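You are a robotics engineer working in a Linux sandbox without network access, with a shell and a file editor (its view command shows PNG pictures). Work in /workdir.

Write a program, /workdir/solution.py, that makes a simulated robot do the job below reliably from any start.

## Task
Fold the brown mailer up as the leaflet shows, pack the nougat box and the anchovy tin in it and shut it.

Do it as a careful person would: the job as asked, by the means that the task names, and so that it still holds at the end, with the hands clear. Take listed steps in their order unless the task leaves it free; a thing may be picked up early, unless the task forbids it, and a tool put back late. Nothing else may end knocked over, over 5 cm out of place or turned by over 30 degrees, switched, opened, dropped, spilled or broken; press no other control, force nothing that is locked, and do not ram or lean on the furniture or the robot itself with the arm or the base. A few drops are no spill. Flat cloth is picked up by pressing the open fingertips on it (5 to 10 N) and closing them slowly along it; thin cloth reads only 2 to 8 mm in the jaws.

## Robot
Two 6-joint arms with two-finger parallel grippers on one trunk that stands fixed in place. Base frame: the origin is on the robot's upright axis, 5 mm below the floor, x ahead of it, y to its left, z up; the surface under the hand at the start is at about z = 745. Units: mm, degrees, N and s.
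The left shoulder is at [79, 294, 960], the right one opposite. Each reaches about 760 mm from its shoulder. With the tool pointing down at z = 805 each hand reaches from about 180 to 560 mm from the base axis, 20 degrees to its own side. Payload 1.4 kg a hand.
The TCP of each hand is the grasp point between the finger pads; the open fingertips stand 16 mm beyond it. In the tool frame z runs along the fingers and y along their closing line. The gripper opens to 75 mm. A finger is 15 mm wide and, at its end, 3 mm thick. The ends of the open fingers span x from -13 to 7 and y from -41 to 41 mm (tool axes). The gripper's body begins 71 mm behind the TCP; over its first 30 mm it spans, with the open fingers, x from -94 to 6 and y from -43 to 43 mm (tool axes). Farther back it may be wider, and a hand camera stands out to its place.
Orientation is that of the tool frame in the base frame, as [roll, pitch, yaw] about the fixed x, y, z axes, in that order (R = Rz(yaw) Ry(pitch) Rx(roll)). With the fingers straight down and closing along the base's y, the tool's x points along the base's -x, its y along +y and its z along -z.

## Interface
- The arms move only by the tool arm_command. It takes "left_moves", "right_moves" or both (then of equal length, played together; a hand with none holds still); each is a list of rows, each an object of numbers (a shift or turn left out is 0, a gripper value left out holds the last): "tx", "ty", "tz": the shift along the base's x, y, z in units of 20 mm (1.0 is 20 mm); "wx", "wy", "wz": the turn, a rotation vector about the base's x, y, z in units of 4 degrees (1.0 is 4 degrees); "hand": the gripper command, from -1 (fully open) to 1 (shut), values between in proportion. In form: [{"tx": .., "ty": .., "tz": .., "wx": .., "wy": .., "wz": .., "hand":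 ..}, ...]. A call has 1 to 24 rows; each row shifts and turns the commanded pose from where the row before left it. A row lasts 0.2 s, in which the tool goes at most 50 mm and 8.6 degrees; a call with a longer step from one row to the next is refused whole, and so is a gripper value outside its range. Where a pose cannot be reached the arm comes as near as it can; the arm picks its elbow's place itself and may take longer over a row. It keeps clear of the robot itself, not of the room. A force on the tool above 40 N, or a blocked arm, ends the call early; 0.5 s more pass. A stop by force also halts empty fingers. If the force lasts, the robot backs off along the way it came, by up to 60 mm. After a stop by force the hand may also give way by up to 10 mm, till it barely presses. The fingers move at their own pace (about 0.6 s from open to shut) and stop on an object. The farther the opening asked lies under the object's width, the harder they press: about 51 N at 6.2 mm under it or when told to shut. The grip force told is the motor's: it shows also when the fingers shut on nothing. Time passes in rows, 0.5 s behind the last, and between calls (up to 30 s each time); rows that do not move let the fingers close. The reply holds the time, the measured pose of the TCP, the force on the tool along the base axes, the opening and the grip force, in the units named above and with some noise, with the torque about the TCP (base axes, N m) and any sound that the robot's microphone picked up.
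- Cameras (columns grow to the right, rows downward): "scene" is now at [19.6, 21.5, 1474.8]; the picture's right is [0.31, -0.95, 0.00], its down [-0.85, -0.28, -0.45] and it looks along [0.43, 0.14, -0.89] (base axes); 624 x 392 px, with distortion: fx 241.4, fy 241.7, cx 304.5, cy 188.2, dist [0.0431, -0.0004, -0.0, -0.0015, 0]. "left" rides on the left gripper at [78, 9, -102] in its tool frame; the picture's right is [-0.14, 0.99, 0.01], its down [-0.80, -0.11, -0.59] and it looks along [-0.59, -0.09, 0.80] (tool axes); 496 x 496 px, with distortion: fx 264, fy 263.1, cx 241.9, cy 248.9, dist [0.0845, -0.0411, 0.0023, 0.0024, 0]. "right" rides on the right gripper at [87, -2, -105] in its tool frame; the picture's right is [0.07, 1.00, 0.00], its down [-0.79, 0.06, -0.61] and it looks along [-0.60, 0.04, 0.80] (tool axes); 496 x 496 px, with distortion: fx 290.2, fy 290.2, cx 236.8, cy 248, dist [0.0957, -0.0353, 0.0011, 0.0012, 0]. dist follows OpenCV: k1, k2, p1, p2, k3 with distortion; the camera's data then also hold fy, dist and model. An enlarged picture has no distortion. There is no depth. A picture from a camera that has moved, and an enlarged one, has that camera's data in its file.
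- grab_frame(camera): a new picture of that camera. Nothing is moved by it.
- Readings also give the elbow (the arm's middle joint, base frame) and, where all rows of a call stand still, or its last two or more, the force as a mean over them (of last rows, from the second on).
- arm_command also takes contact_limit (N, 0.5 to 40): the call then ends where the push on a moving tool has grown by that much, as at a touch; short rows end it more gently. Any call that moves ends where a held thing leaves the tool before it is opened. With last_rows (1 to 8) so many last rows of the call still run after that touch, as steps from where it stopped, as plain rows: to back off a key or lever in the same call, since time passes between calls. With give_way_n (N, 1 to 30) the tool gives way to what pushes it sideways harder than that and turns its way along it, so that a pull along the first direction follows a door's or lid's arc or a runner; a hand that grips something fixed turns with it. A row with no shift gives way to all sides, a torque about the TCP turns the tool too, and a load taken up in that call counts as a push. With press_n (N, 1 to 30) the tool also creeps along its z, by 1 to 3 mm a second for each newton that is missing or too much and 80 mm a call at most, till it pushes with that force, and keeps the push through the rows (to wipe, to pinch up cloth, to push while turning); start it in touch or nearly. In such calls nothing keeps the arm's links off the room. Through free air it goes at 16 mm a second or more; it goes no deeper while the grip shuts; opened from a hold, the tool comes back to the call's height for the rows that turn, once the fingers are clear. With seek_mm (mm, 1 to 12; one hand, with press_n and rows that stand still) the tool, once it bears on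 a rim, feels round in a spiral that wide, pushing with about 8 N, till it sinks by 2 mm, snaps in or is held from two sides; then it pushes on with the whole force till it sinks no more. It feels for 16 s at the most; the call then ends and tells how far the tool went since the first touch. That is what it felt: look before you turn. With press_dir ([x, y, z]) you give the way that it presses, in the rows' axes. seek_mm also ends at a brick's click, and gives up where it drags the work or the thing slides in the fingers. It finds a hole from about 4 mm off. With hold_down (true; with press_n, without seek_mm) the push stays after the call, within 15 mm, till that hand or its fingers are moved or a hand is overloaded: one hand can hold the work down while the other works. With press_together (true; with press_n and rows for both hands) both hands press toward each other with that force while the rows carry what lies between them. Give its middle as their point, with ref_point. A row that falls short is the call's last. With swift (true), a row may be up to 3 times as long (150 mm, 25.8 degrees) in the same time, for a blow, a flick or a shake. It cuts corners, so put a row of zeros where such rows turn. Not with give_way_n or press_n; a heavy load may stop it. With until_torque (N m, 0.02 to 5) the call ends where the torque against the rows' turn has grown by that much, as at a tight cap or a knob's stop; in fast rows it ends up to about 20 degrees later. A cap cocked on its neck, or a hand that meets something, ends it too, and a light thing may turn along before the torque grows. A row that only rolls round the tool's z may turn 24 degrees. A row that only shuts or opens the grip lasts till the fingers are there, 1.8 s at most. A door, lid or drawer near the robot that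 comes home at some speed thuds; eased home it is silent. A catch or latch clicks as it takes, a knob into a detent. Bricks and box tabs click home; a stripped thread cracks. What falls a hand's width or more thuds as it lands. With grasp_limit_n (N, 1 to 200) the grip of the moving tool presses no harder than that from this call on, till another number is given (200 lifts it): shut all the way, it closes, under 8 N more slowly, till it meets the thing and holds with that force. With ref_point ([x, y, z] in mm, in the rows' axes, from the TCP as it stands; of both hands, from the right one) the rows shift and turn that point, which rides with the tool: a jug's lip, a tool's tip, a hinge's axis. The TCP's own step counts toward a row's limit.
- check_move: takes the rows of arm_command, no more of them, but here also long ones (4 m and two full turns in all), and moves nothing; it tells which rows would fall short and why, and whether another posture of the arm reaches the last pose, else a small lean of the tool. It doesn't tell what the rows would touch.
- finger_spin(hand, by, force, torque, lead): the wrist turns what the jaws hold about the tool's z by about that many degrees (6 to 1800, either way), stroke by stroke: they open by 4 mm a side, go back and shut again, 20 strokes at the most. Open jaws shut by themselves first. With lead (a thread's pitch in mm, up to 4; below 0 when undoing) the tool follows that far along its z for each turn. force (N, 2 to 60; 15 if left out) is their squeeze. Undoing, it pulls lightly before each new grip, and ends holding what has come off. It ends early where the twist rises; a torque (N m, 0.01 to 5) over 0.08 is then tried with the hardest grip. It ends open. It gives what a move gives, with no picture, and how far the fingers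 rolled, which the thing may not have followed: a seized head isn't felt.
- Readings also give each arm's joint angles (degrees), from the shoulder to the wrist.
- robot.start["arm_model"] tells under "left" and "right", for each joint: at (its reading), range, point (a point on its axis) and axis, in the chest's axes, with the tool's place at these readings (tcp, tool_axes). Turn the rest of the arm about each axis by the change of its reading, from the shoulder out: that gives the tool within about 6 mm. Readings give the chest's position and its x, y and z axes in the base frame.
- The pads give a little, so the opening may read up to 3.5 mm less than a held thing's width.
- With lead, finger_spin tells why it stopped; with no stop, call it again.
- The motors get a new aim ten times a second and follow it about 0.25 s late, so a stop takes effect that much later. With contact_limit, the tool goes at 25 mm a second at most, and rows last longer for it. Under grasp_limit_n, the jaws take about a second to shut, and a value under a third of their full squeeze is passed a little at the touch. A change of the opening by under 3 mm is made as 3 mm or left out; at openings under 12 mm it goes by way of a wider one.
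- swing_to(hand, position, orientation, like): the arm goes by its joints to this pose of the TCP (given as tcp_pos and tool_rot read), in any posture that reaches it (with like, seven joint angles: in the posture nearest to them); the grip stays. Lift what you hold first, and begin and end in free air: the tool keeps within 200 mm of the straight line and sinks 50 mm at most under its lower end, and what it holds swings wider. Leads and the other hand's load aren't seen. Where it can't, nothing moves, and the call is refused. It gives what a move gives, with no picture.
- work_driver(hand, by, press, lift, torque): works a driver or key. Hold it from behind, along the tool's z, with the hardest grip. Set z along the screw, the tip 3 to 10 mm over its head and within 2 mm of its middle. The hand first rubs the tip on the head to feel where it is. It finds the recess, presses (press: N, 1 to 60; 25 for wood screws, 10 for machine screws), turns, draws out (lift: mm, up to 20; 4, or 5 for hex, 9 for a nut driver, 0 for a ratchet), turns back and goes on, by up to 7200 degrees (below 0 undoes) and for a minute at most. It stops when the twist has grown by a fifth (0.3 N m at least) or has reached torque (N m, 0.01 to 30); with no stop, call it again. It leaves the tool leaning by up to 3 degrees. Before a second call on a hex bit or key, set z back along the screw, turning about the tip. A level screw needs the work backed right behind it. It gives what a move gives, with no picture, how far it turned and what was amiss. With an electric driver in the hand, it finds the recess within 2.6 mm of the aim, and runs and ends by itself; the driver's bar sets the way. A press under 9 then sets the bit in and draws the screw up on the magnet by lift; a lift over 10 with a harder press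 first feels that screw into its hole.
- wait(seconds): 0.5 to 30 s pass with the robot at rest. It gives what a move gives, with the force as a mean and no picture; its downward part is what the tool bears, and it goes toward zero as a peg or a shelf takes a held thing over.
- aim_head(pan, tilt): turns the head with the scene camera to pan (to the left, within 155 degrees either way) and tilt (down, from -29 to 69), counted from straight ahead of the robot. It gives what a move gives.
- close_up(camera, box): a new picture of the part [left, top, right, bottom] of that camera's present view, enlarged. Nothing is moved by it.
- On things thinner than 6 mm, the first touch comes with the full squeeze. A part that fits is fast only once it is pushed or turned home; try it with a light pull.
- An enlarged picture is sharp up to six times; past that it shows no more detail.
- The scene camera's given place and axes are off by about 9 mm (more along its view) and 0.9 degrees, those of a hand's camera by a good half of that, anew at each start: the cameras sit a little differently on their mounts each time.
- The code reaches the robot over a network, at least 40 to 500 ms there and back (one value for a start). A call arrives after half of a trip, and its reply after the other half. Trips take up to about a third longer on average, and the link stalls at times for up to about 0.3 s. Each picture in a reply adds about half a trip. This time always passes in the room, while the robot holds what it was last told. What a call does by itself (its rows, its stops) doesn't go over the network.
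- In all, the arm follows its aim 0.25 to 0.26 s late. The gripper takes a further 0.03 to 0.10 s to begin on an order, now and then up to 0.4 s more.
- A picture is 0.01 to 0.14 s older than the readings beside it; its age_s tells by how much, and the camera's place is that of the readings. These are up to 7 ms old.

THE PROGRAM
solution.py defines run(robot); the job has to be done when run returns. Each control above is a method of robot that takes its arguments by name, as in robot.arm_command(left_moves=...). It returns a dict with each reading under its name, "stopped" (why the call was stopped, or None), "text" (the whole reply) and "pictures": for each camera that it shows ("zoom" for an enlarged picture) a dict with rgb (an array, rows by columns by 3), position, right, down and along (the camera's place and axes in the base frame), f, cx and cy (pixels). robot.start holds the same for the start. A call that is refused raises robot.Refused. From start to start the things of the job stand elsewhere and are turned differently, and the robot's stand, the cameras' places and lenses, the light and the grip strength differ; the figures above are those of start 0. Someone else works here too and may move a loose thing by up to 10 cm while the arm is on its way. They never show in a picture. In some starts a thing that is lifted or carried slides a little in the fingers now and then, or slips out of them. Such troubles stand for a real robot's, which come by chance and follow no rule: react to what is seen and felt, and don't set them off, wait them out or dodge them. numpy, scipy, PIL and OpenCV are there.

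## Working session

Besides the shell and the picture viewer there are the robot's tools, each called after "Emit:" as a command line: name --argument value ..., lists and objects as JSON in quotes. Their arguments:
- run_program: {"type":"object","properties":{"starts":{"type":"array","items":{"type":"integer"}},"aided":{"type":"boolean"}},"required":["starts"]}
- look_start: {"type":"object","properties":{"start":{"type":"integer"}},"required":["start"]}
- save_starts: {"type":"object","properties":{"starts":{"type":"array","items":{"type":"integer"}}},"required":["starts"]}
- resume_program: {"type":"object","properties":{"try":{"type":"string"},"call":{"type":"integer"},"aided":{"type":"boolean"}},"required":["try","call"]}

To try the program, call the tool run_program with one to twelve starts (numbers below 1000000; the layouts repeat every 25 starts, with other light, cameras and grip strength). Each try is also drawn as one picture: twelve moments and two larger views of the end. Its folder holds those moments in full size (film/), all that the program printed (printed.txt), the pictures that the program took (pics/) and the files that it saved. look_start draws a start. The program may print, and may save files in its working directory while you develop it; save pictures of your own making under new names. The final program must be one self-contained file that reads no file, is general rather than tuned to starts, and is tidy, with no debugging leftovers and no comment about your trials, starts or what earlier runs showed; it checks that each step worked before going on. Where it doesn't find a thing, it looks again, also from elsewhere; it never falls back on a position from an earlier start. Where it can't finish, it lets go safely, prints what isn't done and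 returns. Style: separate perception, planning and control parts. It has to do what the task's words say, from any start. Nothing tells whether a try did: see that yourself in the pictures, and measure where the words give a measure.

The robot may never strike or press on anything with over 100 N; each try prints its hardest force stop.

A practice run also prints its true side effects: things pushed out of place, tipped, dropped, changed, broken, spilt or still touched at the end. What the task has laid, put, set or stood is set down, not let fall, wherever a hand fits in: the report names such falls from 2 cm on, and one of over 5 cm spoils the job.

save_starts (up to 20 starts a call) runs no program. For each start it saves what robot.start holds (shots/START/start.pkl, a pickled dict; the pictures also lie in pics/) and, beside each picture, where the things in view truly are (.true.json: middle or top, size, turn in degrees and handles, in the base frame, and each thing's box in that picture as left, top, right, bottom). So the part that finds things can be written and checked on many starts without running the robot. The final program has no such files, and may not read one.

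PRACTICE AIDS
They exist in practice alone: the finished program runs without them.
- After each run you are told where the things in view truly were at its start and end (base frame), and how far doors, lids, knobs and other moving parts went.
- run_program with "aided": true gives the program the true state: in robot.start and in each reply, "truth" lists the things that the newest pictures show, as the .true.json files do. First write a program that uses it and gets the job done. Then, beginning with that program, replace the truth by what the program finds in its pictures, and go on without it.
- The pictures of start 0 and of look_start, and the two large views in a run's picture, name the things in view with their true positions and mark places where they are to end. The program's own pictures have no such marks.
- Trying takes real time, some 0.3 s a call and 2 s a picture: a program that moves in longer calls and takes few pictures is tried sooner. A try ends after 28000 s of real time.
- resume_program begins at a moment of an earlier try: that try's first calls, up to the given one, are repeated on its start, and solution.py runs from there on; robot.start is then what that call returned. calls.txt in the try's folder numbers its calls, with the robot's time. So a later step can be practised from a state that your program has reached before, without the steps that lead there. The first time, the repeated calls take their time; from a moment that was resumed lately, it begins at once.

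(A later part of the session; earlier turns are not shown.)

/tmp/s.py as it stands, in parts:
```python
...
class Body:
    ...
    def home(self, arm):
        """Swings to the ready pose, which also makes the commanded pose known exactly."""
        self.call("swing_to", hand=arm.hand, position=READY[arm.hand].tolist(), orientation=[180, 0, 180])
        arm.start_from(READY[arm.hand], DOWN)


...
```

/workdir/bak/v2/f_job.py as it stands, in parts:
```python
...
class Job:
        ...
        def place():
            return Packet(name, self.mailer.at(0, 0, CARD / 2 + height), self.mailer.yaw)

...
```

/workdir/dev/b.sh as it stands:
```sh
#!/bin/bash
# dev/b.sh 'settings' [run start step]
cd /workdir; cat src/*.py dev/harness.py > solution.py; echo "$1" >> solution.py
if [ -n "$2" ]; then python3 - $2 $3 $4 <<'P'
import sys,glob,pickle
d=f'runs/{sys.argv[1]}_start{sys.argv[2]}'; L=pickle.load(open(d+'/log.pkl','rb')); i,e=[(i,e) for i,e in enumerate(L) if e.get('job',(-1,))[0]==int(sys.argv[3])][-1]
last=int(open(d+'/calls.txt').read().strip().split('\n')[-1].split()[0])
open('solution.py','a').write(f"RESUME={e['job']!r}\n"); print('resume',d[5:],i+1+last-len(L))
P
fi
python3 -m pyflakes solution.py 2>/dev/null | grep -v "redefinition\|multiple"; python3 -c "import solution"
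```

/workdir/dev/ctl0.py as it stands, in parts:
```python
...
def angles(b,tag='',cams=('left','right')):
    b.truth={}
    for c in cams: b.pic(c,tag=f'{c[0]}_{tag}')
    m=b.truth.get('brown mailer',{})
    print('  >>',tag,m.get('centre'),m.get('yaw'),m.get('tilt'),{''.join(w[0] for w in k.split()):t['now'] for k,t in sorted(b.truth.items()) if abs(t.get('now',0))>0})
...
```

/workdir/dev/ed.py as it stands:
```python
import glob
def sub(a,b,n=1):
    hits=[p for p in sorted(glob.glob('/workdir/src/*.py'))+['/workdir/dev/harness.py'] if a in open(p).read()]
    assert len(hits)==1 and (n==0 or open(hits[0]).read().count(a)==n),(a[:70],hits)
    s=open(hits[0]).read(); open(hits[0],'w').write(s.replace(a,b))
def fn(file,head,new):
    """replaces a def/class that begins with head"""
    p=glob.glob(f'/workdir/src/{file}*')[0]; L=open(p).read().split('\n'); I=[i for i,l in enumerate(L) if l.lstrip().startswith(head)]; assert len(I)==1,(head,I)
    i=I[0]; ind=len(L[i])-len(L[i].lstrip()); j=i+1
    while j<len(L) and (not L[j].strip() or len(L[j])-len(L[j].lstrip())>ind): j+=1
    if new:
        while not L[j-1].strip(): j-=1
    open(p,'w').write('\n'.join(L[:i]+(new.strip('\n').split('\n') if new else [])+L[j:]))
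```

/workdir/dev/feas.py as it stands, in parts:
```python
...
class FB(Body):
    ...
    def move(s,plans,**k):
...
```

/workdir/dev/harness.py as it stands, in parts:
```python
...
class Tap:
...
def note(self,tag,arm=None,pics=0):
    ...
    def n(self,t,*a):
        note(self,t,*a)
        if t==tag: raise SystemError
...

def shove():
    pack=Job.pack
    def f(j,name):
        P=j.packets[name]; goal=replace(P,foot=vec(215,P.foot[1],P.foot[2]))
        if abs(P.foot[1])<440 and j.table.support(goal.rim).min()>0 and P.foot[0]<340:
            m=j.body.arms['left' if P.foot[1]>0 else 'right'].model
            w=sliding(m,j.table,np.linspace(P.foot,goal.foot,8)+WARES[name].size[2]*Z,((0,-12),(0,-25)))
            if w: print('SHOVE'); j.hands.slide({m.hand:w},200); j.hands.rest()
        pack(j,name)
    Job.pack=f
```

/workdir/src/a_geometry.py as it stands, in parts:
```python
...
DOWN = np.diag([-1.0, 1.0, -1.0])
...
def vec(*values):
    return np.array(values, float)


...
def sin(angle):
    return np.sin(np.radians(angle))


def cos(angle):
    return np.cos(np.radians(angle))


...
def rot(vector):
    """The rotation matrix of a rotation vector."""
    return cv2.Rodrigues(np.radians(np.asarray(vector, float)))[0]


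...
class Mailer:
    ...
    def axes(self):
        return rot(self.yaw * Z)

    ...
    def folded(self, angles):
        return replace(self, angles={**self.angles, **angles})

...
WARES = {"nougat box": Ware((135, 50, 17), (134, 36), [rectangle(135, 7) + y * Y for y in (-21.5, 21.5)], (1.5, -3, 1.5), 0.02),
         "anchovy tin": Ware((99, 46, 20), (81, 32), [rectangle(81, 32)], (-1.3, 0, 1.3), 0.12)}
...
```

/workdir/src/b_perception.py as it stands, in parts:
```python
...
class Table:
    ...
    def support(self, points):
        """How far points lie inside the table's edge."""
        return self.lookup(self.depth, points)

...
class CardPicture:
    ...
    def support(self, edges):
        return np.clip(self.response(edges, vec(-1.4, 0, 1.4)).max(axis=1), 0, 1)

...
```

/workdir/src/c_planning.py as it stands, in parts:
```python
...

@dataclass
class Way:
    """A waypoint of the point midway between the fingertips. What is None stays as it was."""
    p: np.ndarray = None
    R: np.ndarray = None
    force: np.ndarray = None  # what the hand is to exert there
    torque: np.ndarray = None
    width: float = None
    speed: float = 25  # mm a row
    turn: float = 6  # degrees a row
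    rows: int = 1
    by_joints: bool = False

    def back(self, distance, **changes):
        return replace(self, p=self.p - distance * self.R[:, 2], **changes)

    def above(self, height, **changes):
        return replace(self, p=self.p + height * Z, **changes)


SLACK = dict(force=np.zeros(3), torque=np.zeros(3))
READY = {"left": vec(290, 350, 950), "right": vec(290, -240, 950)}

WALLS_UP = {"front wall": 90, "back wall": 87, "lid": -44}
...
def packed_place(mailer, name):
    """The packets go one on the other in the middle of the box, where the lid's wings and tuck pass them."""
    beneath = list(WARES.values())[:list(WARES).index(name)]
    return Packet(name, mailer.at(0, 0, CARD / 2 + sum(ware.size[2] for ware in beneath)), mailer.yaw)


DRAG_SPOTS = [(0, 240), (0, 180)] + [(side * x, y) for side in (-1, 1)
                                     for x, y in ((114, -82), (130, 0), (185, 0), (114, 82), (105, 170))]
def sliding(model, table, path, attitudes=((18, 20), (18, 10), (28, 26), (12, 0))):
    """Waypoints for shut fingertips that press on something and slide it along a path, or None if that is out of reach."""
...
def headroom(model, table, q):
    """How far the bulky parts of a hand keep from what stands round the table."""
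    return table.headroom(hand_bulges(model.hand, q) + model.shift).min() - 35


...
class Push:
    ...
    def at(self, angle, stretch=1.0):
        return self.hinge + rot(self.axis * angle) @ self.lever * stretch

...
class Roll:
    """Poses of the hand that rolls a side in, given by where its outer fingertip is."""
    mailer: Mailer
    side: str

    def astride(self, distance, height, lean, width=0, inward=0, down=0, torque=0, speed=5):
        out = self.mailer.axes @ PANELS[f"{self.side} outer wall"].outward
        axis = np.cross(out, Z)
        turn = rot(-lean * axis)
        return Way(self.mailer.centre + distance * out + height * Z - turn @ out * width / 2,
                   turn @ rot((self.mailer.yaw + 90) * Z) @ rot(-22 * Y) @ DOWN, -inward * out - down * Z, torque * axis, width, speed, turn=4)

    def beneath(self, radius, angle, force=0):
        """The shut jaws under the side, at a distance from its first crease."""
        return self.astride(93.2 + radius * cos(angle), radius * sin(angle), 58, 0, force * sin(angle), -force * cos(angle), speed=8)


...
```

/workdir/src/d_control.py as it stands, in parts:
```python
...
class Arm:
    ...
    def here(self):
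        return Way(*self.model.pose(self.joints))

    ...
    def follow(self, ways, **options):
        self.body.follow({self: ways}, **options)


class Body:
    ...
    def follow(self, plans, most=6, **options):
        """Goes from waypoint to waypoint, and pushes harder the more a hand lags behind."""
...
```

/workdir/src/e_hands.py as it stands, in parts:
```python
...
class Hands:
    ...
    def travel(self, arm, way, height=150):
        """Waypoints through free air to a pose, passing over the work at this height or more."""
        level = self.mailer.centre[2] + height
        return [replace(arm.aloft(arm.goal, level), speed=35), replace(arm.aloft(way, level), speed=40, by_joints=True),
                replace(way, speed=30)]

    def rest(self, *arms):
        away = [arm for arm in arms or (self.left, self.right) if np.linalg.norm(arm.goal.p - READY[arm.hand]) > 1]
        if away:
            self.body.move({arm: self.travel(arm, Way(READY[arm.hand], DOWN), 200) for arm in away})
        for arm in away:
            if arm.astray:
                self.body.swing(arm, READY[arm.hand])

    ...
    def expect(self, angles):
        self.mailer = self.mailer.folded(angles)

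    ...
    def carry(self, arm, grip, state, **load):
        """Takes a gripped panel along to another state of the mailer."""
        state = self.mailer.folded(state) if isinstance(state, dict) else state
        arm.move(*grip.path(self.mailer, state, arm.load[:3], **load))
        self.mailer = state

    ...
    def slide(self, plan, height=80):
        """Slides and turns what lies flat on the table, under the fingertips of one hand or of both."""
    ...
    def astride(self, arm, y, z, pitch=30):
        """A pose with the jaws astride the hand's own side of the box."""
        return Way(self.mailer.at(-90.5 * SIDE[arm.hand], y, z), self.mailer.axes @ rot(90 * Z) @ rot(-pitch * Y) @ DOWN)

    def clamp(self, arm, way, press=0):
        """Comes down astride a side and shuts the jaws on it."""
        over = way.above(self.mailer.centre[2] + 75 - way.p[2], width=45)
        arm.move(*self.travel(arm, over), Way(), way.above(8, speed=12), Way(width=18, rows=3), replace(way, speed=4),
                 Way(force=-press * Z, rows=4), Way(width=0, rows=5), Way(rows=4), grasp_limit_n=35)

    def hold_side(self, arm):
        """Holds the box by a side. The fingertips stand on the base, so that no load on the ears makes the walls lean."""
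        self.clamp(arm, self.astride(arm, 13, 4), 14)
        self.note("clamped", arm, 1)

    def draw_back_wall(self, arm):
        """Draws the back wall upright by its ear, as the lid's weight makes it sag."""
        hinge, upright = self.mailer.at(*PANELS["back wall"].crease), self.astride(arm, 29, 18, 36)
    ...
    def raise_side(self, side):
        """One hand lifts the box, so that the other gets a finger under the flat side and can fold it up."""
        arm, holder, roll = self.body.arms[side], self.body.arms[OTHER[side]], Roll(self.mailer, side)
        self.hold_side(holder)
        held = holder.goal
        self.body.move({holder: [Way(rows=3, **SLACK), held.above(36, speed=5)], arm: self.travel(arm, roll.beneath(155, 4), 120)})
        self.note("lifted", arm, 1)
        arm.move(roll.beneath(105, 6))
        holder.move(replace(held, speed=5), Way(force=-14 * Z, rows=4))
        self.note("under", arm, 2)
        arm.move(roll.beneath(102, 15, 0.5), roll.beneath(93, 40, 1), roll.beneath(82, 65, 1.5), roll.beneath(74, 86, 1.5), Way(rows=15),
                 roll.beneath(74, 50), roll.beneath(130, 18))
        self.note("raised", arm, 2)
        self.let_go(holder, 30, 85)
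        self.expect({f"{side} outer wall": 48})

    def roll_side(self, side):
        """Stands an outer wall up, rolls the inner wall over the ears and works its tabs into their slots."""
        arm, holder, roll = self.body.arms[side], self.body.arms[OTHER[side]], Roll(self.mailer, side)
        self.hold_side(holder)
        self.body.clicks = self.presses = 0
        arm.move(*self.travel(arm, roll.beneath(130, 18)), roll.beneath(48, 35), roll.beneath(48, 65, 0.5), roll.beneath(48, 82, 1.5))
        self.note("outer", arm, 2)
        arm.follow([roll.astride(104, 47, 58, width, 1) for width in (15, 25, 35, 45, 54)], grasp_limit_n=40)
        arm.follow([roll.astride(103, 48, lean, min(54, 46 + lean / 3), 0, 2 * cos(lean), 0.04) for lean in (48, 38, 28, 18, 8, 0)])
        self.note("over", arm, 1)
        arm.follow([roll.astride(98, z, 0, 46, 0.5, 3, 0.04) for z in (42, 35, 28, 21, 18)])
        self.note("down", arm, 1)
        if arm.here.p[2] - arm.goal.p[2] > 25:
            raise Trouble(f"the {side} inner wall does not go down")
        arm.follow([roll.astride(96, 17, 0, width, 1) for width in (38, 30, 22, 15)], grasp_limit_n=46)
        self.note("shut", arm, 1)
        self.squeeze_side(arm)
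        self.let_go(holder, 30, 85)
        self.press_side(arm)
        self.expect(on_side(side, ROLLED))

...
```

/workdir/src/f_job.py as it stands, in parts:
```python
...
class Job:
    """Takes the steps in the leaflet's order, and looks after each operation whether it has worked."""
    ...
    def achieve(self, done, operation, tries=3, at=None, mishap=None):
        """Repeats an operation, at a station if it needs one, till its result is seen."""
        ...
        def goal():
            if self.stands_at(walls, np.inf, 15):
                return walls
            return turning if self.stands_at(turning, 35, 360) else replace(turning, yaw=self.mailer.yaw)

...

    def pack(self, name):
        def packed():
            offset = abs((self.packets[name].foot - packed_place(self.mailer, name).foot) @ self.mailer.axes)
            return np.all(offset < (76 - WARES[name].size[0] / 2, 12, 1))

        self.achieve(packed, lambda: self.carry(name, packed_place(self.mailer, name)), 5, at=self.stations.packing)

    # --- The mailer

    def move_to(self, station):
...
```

```bash
cd /workdir && for r in 081_start3011 081_start3215 083_start4204 083_start4713 087_start2000 087_start2305 087_start4713; do echo $r; grep -E -m3 "clamped|lifted.* r e|under" runs/$r/out.txt | cut -c1-130; done; grep -h "SAW" runs/08[137]*/out.txt runs/079*/out.txt| grep -v " p[0-9]" | grep -E "nou \[4[0-9][0-9]\.?[0-9]? +-?[0-9]{1,2}\.[0-9]? " | grep -o "> (\[[^]]*\]" | tr -d '>(' | tr '\n' ' '
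```

```text
081_start3011
. clamped #483 t905 l e[-3 -1 3] F[0 0 0] w2.4
. lifted #484 t910 r e[-4 0 0] F[0 0 0] w0.0
. clamped #527 t1006 r e[-1 1 0] F[0 0 0] w8.7
081_start3215
. clamped #438 t803 l e[-4 -1 0] F[0 0 0] w2.2
. lifted #439 t808 r e[-4 0 2] F[0 0 0] w0.0
. clamped #487 t917 r e[-2 0 0] F[0 0 0] w8.9
083_start4204
. clamped #520 t831 l e[0 -3 -2] F[0 0 0] w2.2 | 403 46 -88 lfe=88
. lifted #522 t836 r e[-7 0 -1] F[0 0 0] w0.0 | 404 46 -87
. under #525 t841 r e[-3 -2 -1] F[0 0 0] w0.0 | 406 54 -87 lfe=90 riw=5 row=8 rwt=5
083_start4713
. clamped #523 t964 l e[-4 1 1] F[0 0 0] w2.4 | 410 53 -89 lbe=88 lfe=88
. lifted #525 t970 r e[-6 -2 -3] F[0 0 0] w0.0 | 410 53 -89
. under #528 t975 r e[-3 -2 -3] F[0 0 0] w0.0 | 409 57 -89 riw=4 row=8 rwt=4
087_start2000
. clamped #459 t854 l e[-2 0 2] F[0 0 -14] w2.3 | 394 45 -89 lbe=88 lfe=88 rbe=89
. lifted #461 t859 r e[-7 -1 -3] F[0 0 0] w0.0 | 400 43 -86 tilt1 bw=83 lbe=85 lfe=84
. under #464 t865 r e[-2 -4 -3] F[0 0 0] w0.0 | 401 48 -86 lbe=87 lfe=86 riw=4 row=8 rwt=5
087_start2305
. clamped #515 t834 l e[-4 0 0] F[0 0 -14] w2.4 | 438 9 -90 lfe=89
. lifted #517 t839 r e[-7 -1 -4] F[0 0 0] w0.0 | 445 7 -84 tilt6 bw=83 lbe=84 lfe=83
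. under #520 t844 r e[0 -6 -4] F[0 0 0] w0.0 | 450 17 -84 bw=89 lbe=86 lfe=85 riw=3 row=5 rwt=3
087_start4713
. clamped #523 t964 l e[-10 0 -4] F[0 0 -14] w2.3 | 410 51 -90 lfe=87
. lifted #525 t969 r e[-6 -3 -2] F[0 0 0] w0.0 | 414 49 -89 tilt1
. under #528 t975 r e[-5 -3 -3] F[0 0 0] w0.0 | 415 53 -88 riw=4 row=9 rwt=5
 [-6.5, -4.5]  [3.5, -1.5]  [-1.5, 0.5]  [2.0, 1.0]  [0.5, 1.5]  [3.0, -1.5]  [5.5, -0.5]  [2.5, 1.5]  [3.0, -1.5]  [2.0, 1.5]  [0.5, 1.5]  [3.5, 0.5]  [-1.0, 0.0]  [0.0, -0.5]  [2.0, 1.0]  [8.0, 2.0]  [-0.5, 3.0]  [0.5, 1.5]  [1.0, 2.5]  [4.0, -5.0]  [1.5, 3.0]  [5.0, 1.5]  [0.0, -1.5]  [3.0, -0.5] 
```

```bash
cd /workdir && grep -n "def clamp" -A8 bak/v8/e_hands.py;  grep -n "def roll_side" -A40 bak/v8/e_hands.py
```

```text
234:    def clamp(self, arm, way, force):
235-        over = way.above(self.mailer.centre[2] + 75 - way.p[2], width=45)
236-        arm.move(*self.travel(arm, over), Way(), replace(way, speed=12), Way(width=22, rows=2), Way(width=0, rows=6), Way(rows=4),
237-                 grasp_limit_n=force)
238-
239-    def draw_back_wall(self, arm):
240-        """Draws the back wall upright by its ear, as the lid's weight makes it sag."""
241-        hinge, upright = self.mailer.at(*PANELS["back wall"].crease), self.astride(arm, 29, 18, 36)
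242-        turns = [rot((wall - 90) * self.mailer.axes[:, 0]) for wall in np.linspace(self.mailer.angles["back wall"], 89, 8)]
251:    def roll_side(self, side):
252-        """Raises an outer wall, rolls the inner wall over the ears and squeezes its tabs into their slots."""
253-        arm, mailer = self.body.arms[side], self.mailer
254-        holder = self.body.arms[OTHER[side]]
255-        out = mailer.axes @ PANELS[f"{side} outer wall"].outward
256-        axis = np.cross(out, Z)
257-
258-        def outer_finger(u, z, lean, width=0, inward=0, down=0, torque=0, **details):
259-            turn = rot(-lean * axis)
260-            return Way(mailer.centre + u * out + z * Z - turn @ out * width / 2, turn @ rot((mailer.yaw + 90) * Z) @ rot(-22 * Y) @ DOWN,
261-                       -inward * out - down * Z, torque * axis, width, **{"speed": 5, "turn": 4, **details})
262-
263-        def polar(radius, angle, force=0):
264-            return outer_finger(93.2 + radius * cos(angle), radius * sin(angle), 58, 0, force * sin(angle), -force * cos(angle), speed=8)
265-
266-        flat, held = mailer.angles[f"{side} outer wall"] < 30, self.astride(holder, 8, 12)
267-        self.clamp(holder, held, 35)
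268-        self.body.clicks = self.presses = 0
269-        self.note("clamped", holder, 1)
270-        if flat:
271-            self.body.move({holder: [held.above(34, speed=5)], arm: self.travel(arm, polar(155, 4), 120)})
272-            self.note("lifted", arm, 1)
273-            arm.move(polar(105, 6))
274-        holder.move(replace(held, speed=5), Way(force=-10 * Z, rows=3))
275-        if flat:
276-            arm.move(polar(102, 15, 0.5), polar(93, 40, 1), polar(82, 65, 1.5), polar(74, 84, 1.5), Way(rows=15), polar(74, 50))
277-        else:
278-            arm.move(*self.travel(arm, polar(110, 20), 120))
279-        arm.move(polar(48, 35), polar(48, 65, 0.5), polar(48, 82, 1.5))
280-        self.note("outer", arm, 2)
281-        arm.follow([outer_finger(104, 47, 58, width, 1) for width in (15, 24, 32, 39, 46)], grasp_limit_n=40)
282-        arm.follow([outer_finger(103, 48, lean, 46, 0, 2 * cos(lean), 0.04) for lean in (48, 38, 28, 18, 8, 0)])
283-        self.note("over", arm, 1)
284-        arm.follow([outer_finger(98, z, 0, 46, 0.5, 3, 0.04) for z in (42, 35, 28, 21, 18)])
285-        self.note("down", arm, 1)
286-        arm.follow([outer_finger(96, 17, 0, width, 1) for width in (38, 30, 22, 15)], grasp_limit_n=46)
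287-        self.note("shut", arm, 1)
288-        self.squeeze_side(arm)
289-        self.let_go(holder, 30, 80)
290-        self.press_side(arm)
291-        self.expect(on_side(side, ROLLED))
```

```bash
cd /workdir && cat > /tmp/e.py <<'E'
exec(open('/workdir/dev/ed.py').read())
fn('e','def hold_side','''
    def hold_side(self, arm):
        """Holds the box by a side. The fingertips stand on the base, so that no load on the ears makes the walls lean."""
        self.clamp(arm, self.astride(arm, 13, 4), 2)
        arm.move(Way(force=-14 * Z, rows=5))
        self.note("clamped", arm, 1)
''')
sub('''        self.hold_side(holder)
        held = holder.goal
        self.body.move({holder: [Way(rows=3, **SLACK), held.above(36, speed=5)], arm:''','''        held = self.astride(holder, 8, 12)
        self.clamp(holder, held)
        self.body.move({holder: [held.above(34, speed=5)], arm:''')
sub("holder.move(replace(held, speed=5), Way(force=-14 * Z, rows=4))","holder.move(replace(held, speed=5), Way(force=-3 * Z, rows=3))")
sub('''        arm.move(*self.travel(arm, roll.beneath(130, 18)), roll.beneath(48, 35), roll.beneath(48, 65, 0.5), roll.beneath(48, 82, 1.5))
        self.note("outer", arm, 2)
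        arm.follow([roll.astride(104, 47, 58, width, 1) for width in (15, 25, 35, 45, 54)], grasp_limit_n=40)
''','''        arm.move(*self.travel(arm, roll.beneath(130, 18)), roll.beneath(100, 35), roll.beneath(100, 50, 0, 20),
                 roll.beneath(100, 65, 0.5, 54), roll.beneath(99, 82, 1, 54), grasp_limit_n=40)
        self.note("outer", arm, 2)
        arm.follow([roll.astride(distance, height, 58, 54, 1.5) for distance, height in ((122, 52), (113, 51), (104, 47))])
''')
fn('c','def beneath','''
    def beneath(self, radius, angle, force=0, width=0):
        """The inner fingertip under the side, at a distance from its first crease."""
        return self.astride(93.2 + radius * cos(angle) + width * cos(58), radius * sin(angle) - width * sin(58), 58, width,
                            force * sin(angle), -force * cos(angle), speed=8)
''')
sub('''    """Poses of the hand that rolls a side in, given by where its outer fingertip is."""''','''    """Poses of the hand that rolls a side in."""''')
sub('''torque=0, speed=5):
        out = self.mailer''','''torque=0, speed=5):
        """The outer fingertip at a distance from the box's middle."""
        out = self.mailer''')
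sub('''DRAG_SPOTS = ''','''def lies_packed(mailer, packet, allowance):
    """Whether a packet lies so near its place that a wing which leans inward still comes down beside it."""
    offset = (packet.foot - packed_place(mailer, packet.name).foot) @ mailer.axes
    lean = np.clip(mailer.angles["right lid wing" if offset[0] > 0 else "left lid wing"] - 90, 3, 8)
    return np.all(abs(offset) < (78 - 52 * sin(lean) - WARES[packet.name].size[0] / 2 + allowance, 12, 1))


DRAG_SPOTS = ''')
fn('f','def pack(','''
    def pack(self, name):
        def operation():
            carries.append(name)
            self.carry(name, packed_place(self.mailer, name))

        carries = []
        self.achieve(lambda: lies_packed(self.mailer, self.packets[name], 4 * (len(carries) > 2)), operation, 6, at=self.stations.packing)
''')
E
python3 /tmp/e.py; grep -n "def shut" -A50 src/e_hands.py | head -5; python3 dev/feas.py 2>&1 | tail -3; sed -n 1,60p dev/dry2.py
```

```text
369:    def shut(self):
370-        """One hand brings the lid down while the other bends the tuck in behind the front wall."""
371-        left, right, mailer = self.left, self.right, self.mailer
372-        wall, tuck = mailer.angles["back wall"], min(mailer.angles["tuck"], 80)
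373-        from_front = mailer.axes @ rot(58 * X) @ rot(-22 * Y) @ DOWN
    st=sys.argv[1]
       ~~~~~~~~^^^
IndexError: list index out of range
import sys,pickle,os,copy,numpy as np
from scipy.spatial.transform import Rotation as Rot
import traceback
HAND=[('rail',x,y,-88,19) for x in(-78,-54,-30,-6) for y in(-26,0,26)]+[('cyl',-44,0,z,30) for z in(-120,-150,-180)]+[('cam',82,0,-130,20),('cam',40,0,-130,10)]
class Fake:
    class Refused(Exception): pass
    def __init__(s,S,G): s.start=pickle.load(open(f'/workdir/shots/{S}/start.pkl','rb')); s.s=copy.copy(s.start); s.s['text']=''; s.s['stopped']=None; s.G=G; s.n=0
    def put(s,h,p,R):
        s.s[h+'_tcp_pos']=list(p); s.s[h+'_tool_rot']=list(R.as_euler('xyz',degrees=True)); q=s.G['inverse'](h,np.array(p),R.as_matrix()); g=s.G['SIDE'][h]; s.s[h+'_joint angles']=[-g*q[0],q[1],0,q[2],q[3],90+g*q[4],g*q[5]]
    def arm_command(s,**k):
        worst=(99,)
        for i in range(max(len(k.get(h+'_moves',[])) for h in('left','right'))):
          if i: worst=min(worst,s.gap())
          for h in('left','right'):
            for r in k.get(h+'_moves',[])[i:i+1]:
                s.s[h+'_grip_width']=max(55 if k.get('grasp_limit_n',99)<15 else 3,37.5*(1-r.get('hand',1)))
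                s.put(h,np.array(s.s[h+'_tcp_pos'])+[20*r.get(c,0) for c in('tx','ty','tz')],Rot.from_rotvec([4*r.get(c,0) for c in('wx','wy','wz')],degrees=True)*Rot.from_euler('xyz',s.s[h+'_tool_rot'],degrees=True))
        worst=min(worst,s.gap())
        if worst[0]<8: print('CLOSE %.0f %s'%worst,[f'{f.name}:{f.lineno}' for f in traceback.extract_stack() if 'solution' in f.filename][1:-3],file=sys.stderr)
        return copy.copy(s.s)
    def gap(s):
        G=s.G; S=[]
        for h in('left','right'):
            R=Rot.from_euler('xyz',s.s[h+'_tool_rot'],degrees=True).as_matrix(); p=np.array(s.s[h+'_tcp_pos']); q=G['inverse'](h,p,R); J=G['arm_chain'](h,q)[2]; R4=G['rot']([0,0,q[0]])@G['rot']([0,q[1]+q[2]+q[3]-180,0])
            S.append(np.array([p+R@[x,y,z+16] for n,x,y,z,r in HAND]+[J[4][0]+R4@[73,0,-10],J[4][0]+R4@[30,0,0],J[3][0]]))
        r=np.array([a[4] for a in HAND]+[38,35,40]); n=[a[0] for a in HAND]+['motor','wrist','j4']; d=np.linalg.norm(S[0][:,None]-S[1][None],axis=2)-r[:,None]-r
        a,b=divmod(d.argmin(),len(r)); return d.min(),n[a]+'/'+n[b]
    def swing_to(s,hand,position,orientation,**k): s.put(hand,position,Rot.from_euler('xyz',orientation,degrees=True)); return copy.copy(s.s)
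    def close_up(s,camera,box): return dict(pictures={'zoom':s.start['pictures'][camera]},text='')
    def __getattr__(s,n): return lambda **k: copy.copy(s.s)
sys.path.insert(0,'/workdir'); import solution; G=vars(solution); os.makedirs('/tmp/dry',exist_ok=True); os.chdir('/tmp/dry'); G['run'](Fake(int(sys.argv[1]),G)); print('dry done')
```

```bash
cd /workdir && grep -c SHOVE runs/087*/out.txt | tr '\n' ' '; cat > /tmp/e.py <<'E'
exec(open('/workdir/dev/ed.py').read())
sub('''@dataclass
class Span:''','''@dataclass
class Lid:
    """Poses of the two hands that shut the lid, for its rise from the table."""
    mailer: Mailer

    def placement(self, name, rise, bend=0):
        return self.mailer.folded({"lid": rise - self.mailer.angles["back wall"], "tuck": bend}).placement(name)

    def fingertip(self, p, lean, force=None):
        return Way(p, self.mailer.axes @ rot(lean * X) @ rot(-22 * Y) @ DOWN, force, width=0, speed=5)

    def on_top(self, rise, force=0.0):
        turn, shift = self.placement("lid", rise)
        return self.fingertip(turn @ vec(0, np.interp(rise, (45, 138), (200, 180)), -4) + shift, -np.interp(rise, (60, 130), (58, 32)),
                              force * turn[:, 2])

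    def on_tuck(self, rise, bend, force=0.0):
        turn, shift = self.placement("tuck", rise, bend)
        return self.fingertip(turn @ vec(0, 252, -4) + shift, 58, force * turn[:, 2])


@dataclass
class Span:''')
fn('e','def shut(','''
    def tuck_in(self, lid, start):
        """One hand brings the lid down while the other bends the tuck in behind the front wall."""
        left, right, tuck = self.left, self.right, min(self.mailer.angles["tuck"], 80)
        first, stop = lid.on_top(start - 15), lid.fingertip(self.mailer.at(0, -60, 45), 58)
        left.move(*self.travel(left, replace(first, p=first.p + 45 * self.mailer.axes[:, 1]), 200), first)
        if start < 115:
            right.move(*self.travel(right, stop.back(25)), stop)
        left.move(*(lid.on_top(rise, 1) for rise in np.linspace(start, 138, 10)), Way(rows=3))
        self.note("lid138", left, 1)
        if np.linalg.norm(left.here.p - left.goal.p) > 11:
            left.move(lid.on_top(138, 4), Way(rows=10), lid.on_top(138, 1.5))
            self.note("lid138", left, 1)
        beside = lid.on_tuck(138, tuck - 25).back(30, speed=15)
        right.move(*([stop.back(70, speed=15), beside] if start < 115 else self.travel(right, beside)))
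        for bend in (tuck, 85, 100, 112):
            right.move(lid.on_tuck(138, bend, (bend - tuck) / 20), Way())
        self.note("tuck112", right, 1)
        rises = (142, 147, 152, 156, 159, 159, 159, 159)
        self.body.follow({left: [lid.on_top(rise, 2) for rise in rises], right: [lid.on_tuck(rise, 112, 2) for rise in rises]}, most=7 * Z)
        self.note("both159", right, 1), self.note("both159", left)
        right.move(lid.on_tuck(159, 80), lid.on_tuck(159, 80).back(40))

    def shut(self):
        """Tucks the lid in, unless that is done already, and presses it home. Tells whether it was felt to get there."""
        arm, lid, start = self.left, Lid(self.mailer), self.mailer.angles["back wall"] + self.mailer.angles["lid"]
        if start < 163:
            self.tuck_in(lid, min(start, 138))
        else:
            arm.move(*self.travel(arm, lid.on_top(150)))
        for rise, force in ((170, 3), (180, 4), (180, 7), (180, 10)):
            arm.move(lid.on_top(rise, force), Way(rows=8))
            self.note(f"home{rise}", arm, 1)
        gap = (arm.here.p - arm.goal.p)[2]
        arm.move(Way(rows=4, **SLACK), lid.on_top(165), lid.on_top(135), lid.on_top(135).back(40, speed=15))
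        self.expect({"lid": 91, "tuck": 89})
        return gap < 3
''')
s=open('/workdir/dev/harness.py').read(); s=s[:s.index('def shove')]+'''def shove():
    pack=Job.pack; carry=Job.carry; n=[0]
    def f(j,name):
        P=j.packets[name]; goal=replace(P,foot=vec(218,max(P.foot[1],-390),P.foot[2]))
        if P.foot[1]<0 and j.table.support(goal.rim).min()>-10 and P.foot[0]<380:
            m=j.body.arms['right'].model; T=type('T',(),dict(headroom=lambda s,p:j.table.headroom(p)+35))()
            w=sliding(m,T,np.linspace(P.foot,goal.foot,10)+WARES[name].size[2]*Z,((0,-12),(0,-25)))
            if w: print('SHOVE'); j.hands.slide({m.hand:w},200); j.hands.rest()
        pack(j,name)
    def g(j,name,place):
        if j.body.robot.step==10 and not n[0]: n[0]=1; place=replace(place,foot=place.foot+(10 if j.table.height%2>1 else -10)*X)
        carry(j,name,place)
    Job.pack=f; Job.carry=g
'''
open('/workdir/dev/harness.py','w').write(s)
E
python3 /tmp/e.py; dev/b.sh 'shove()'
```

```text
runs/087_start2000/out.txt:0 runs/087_start2305/out.txt:0 runs/087_start4204/out.txt:0 runs/087_start4713/out.txt:0 runs/087_start4919/out.txt:0 runs/087_start5022/out.txt:0 
```

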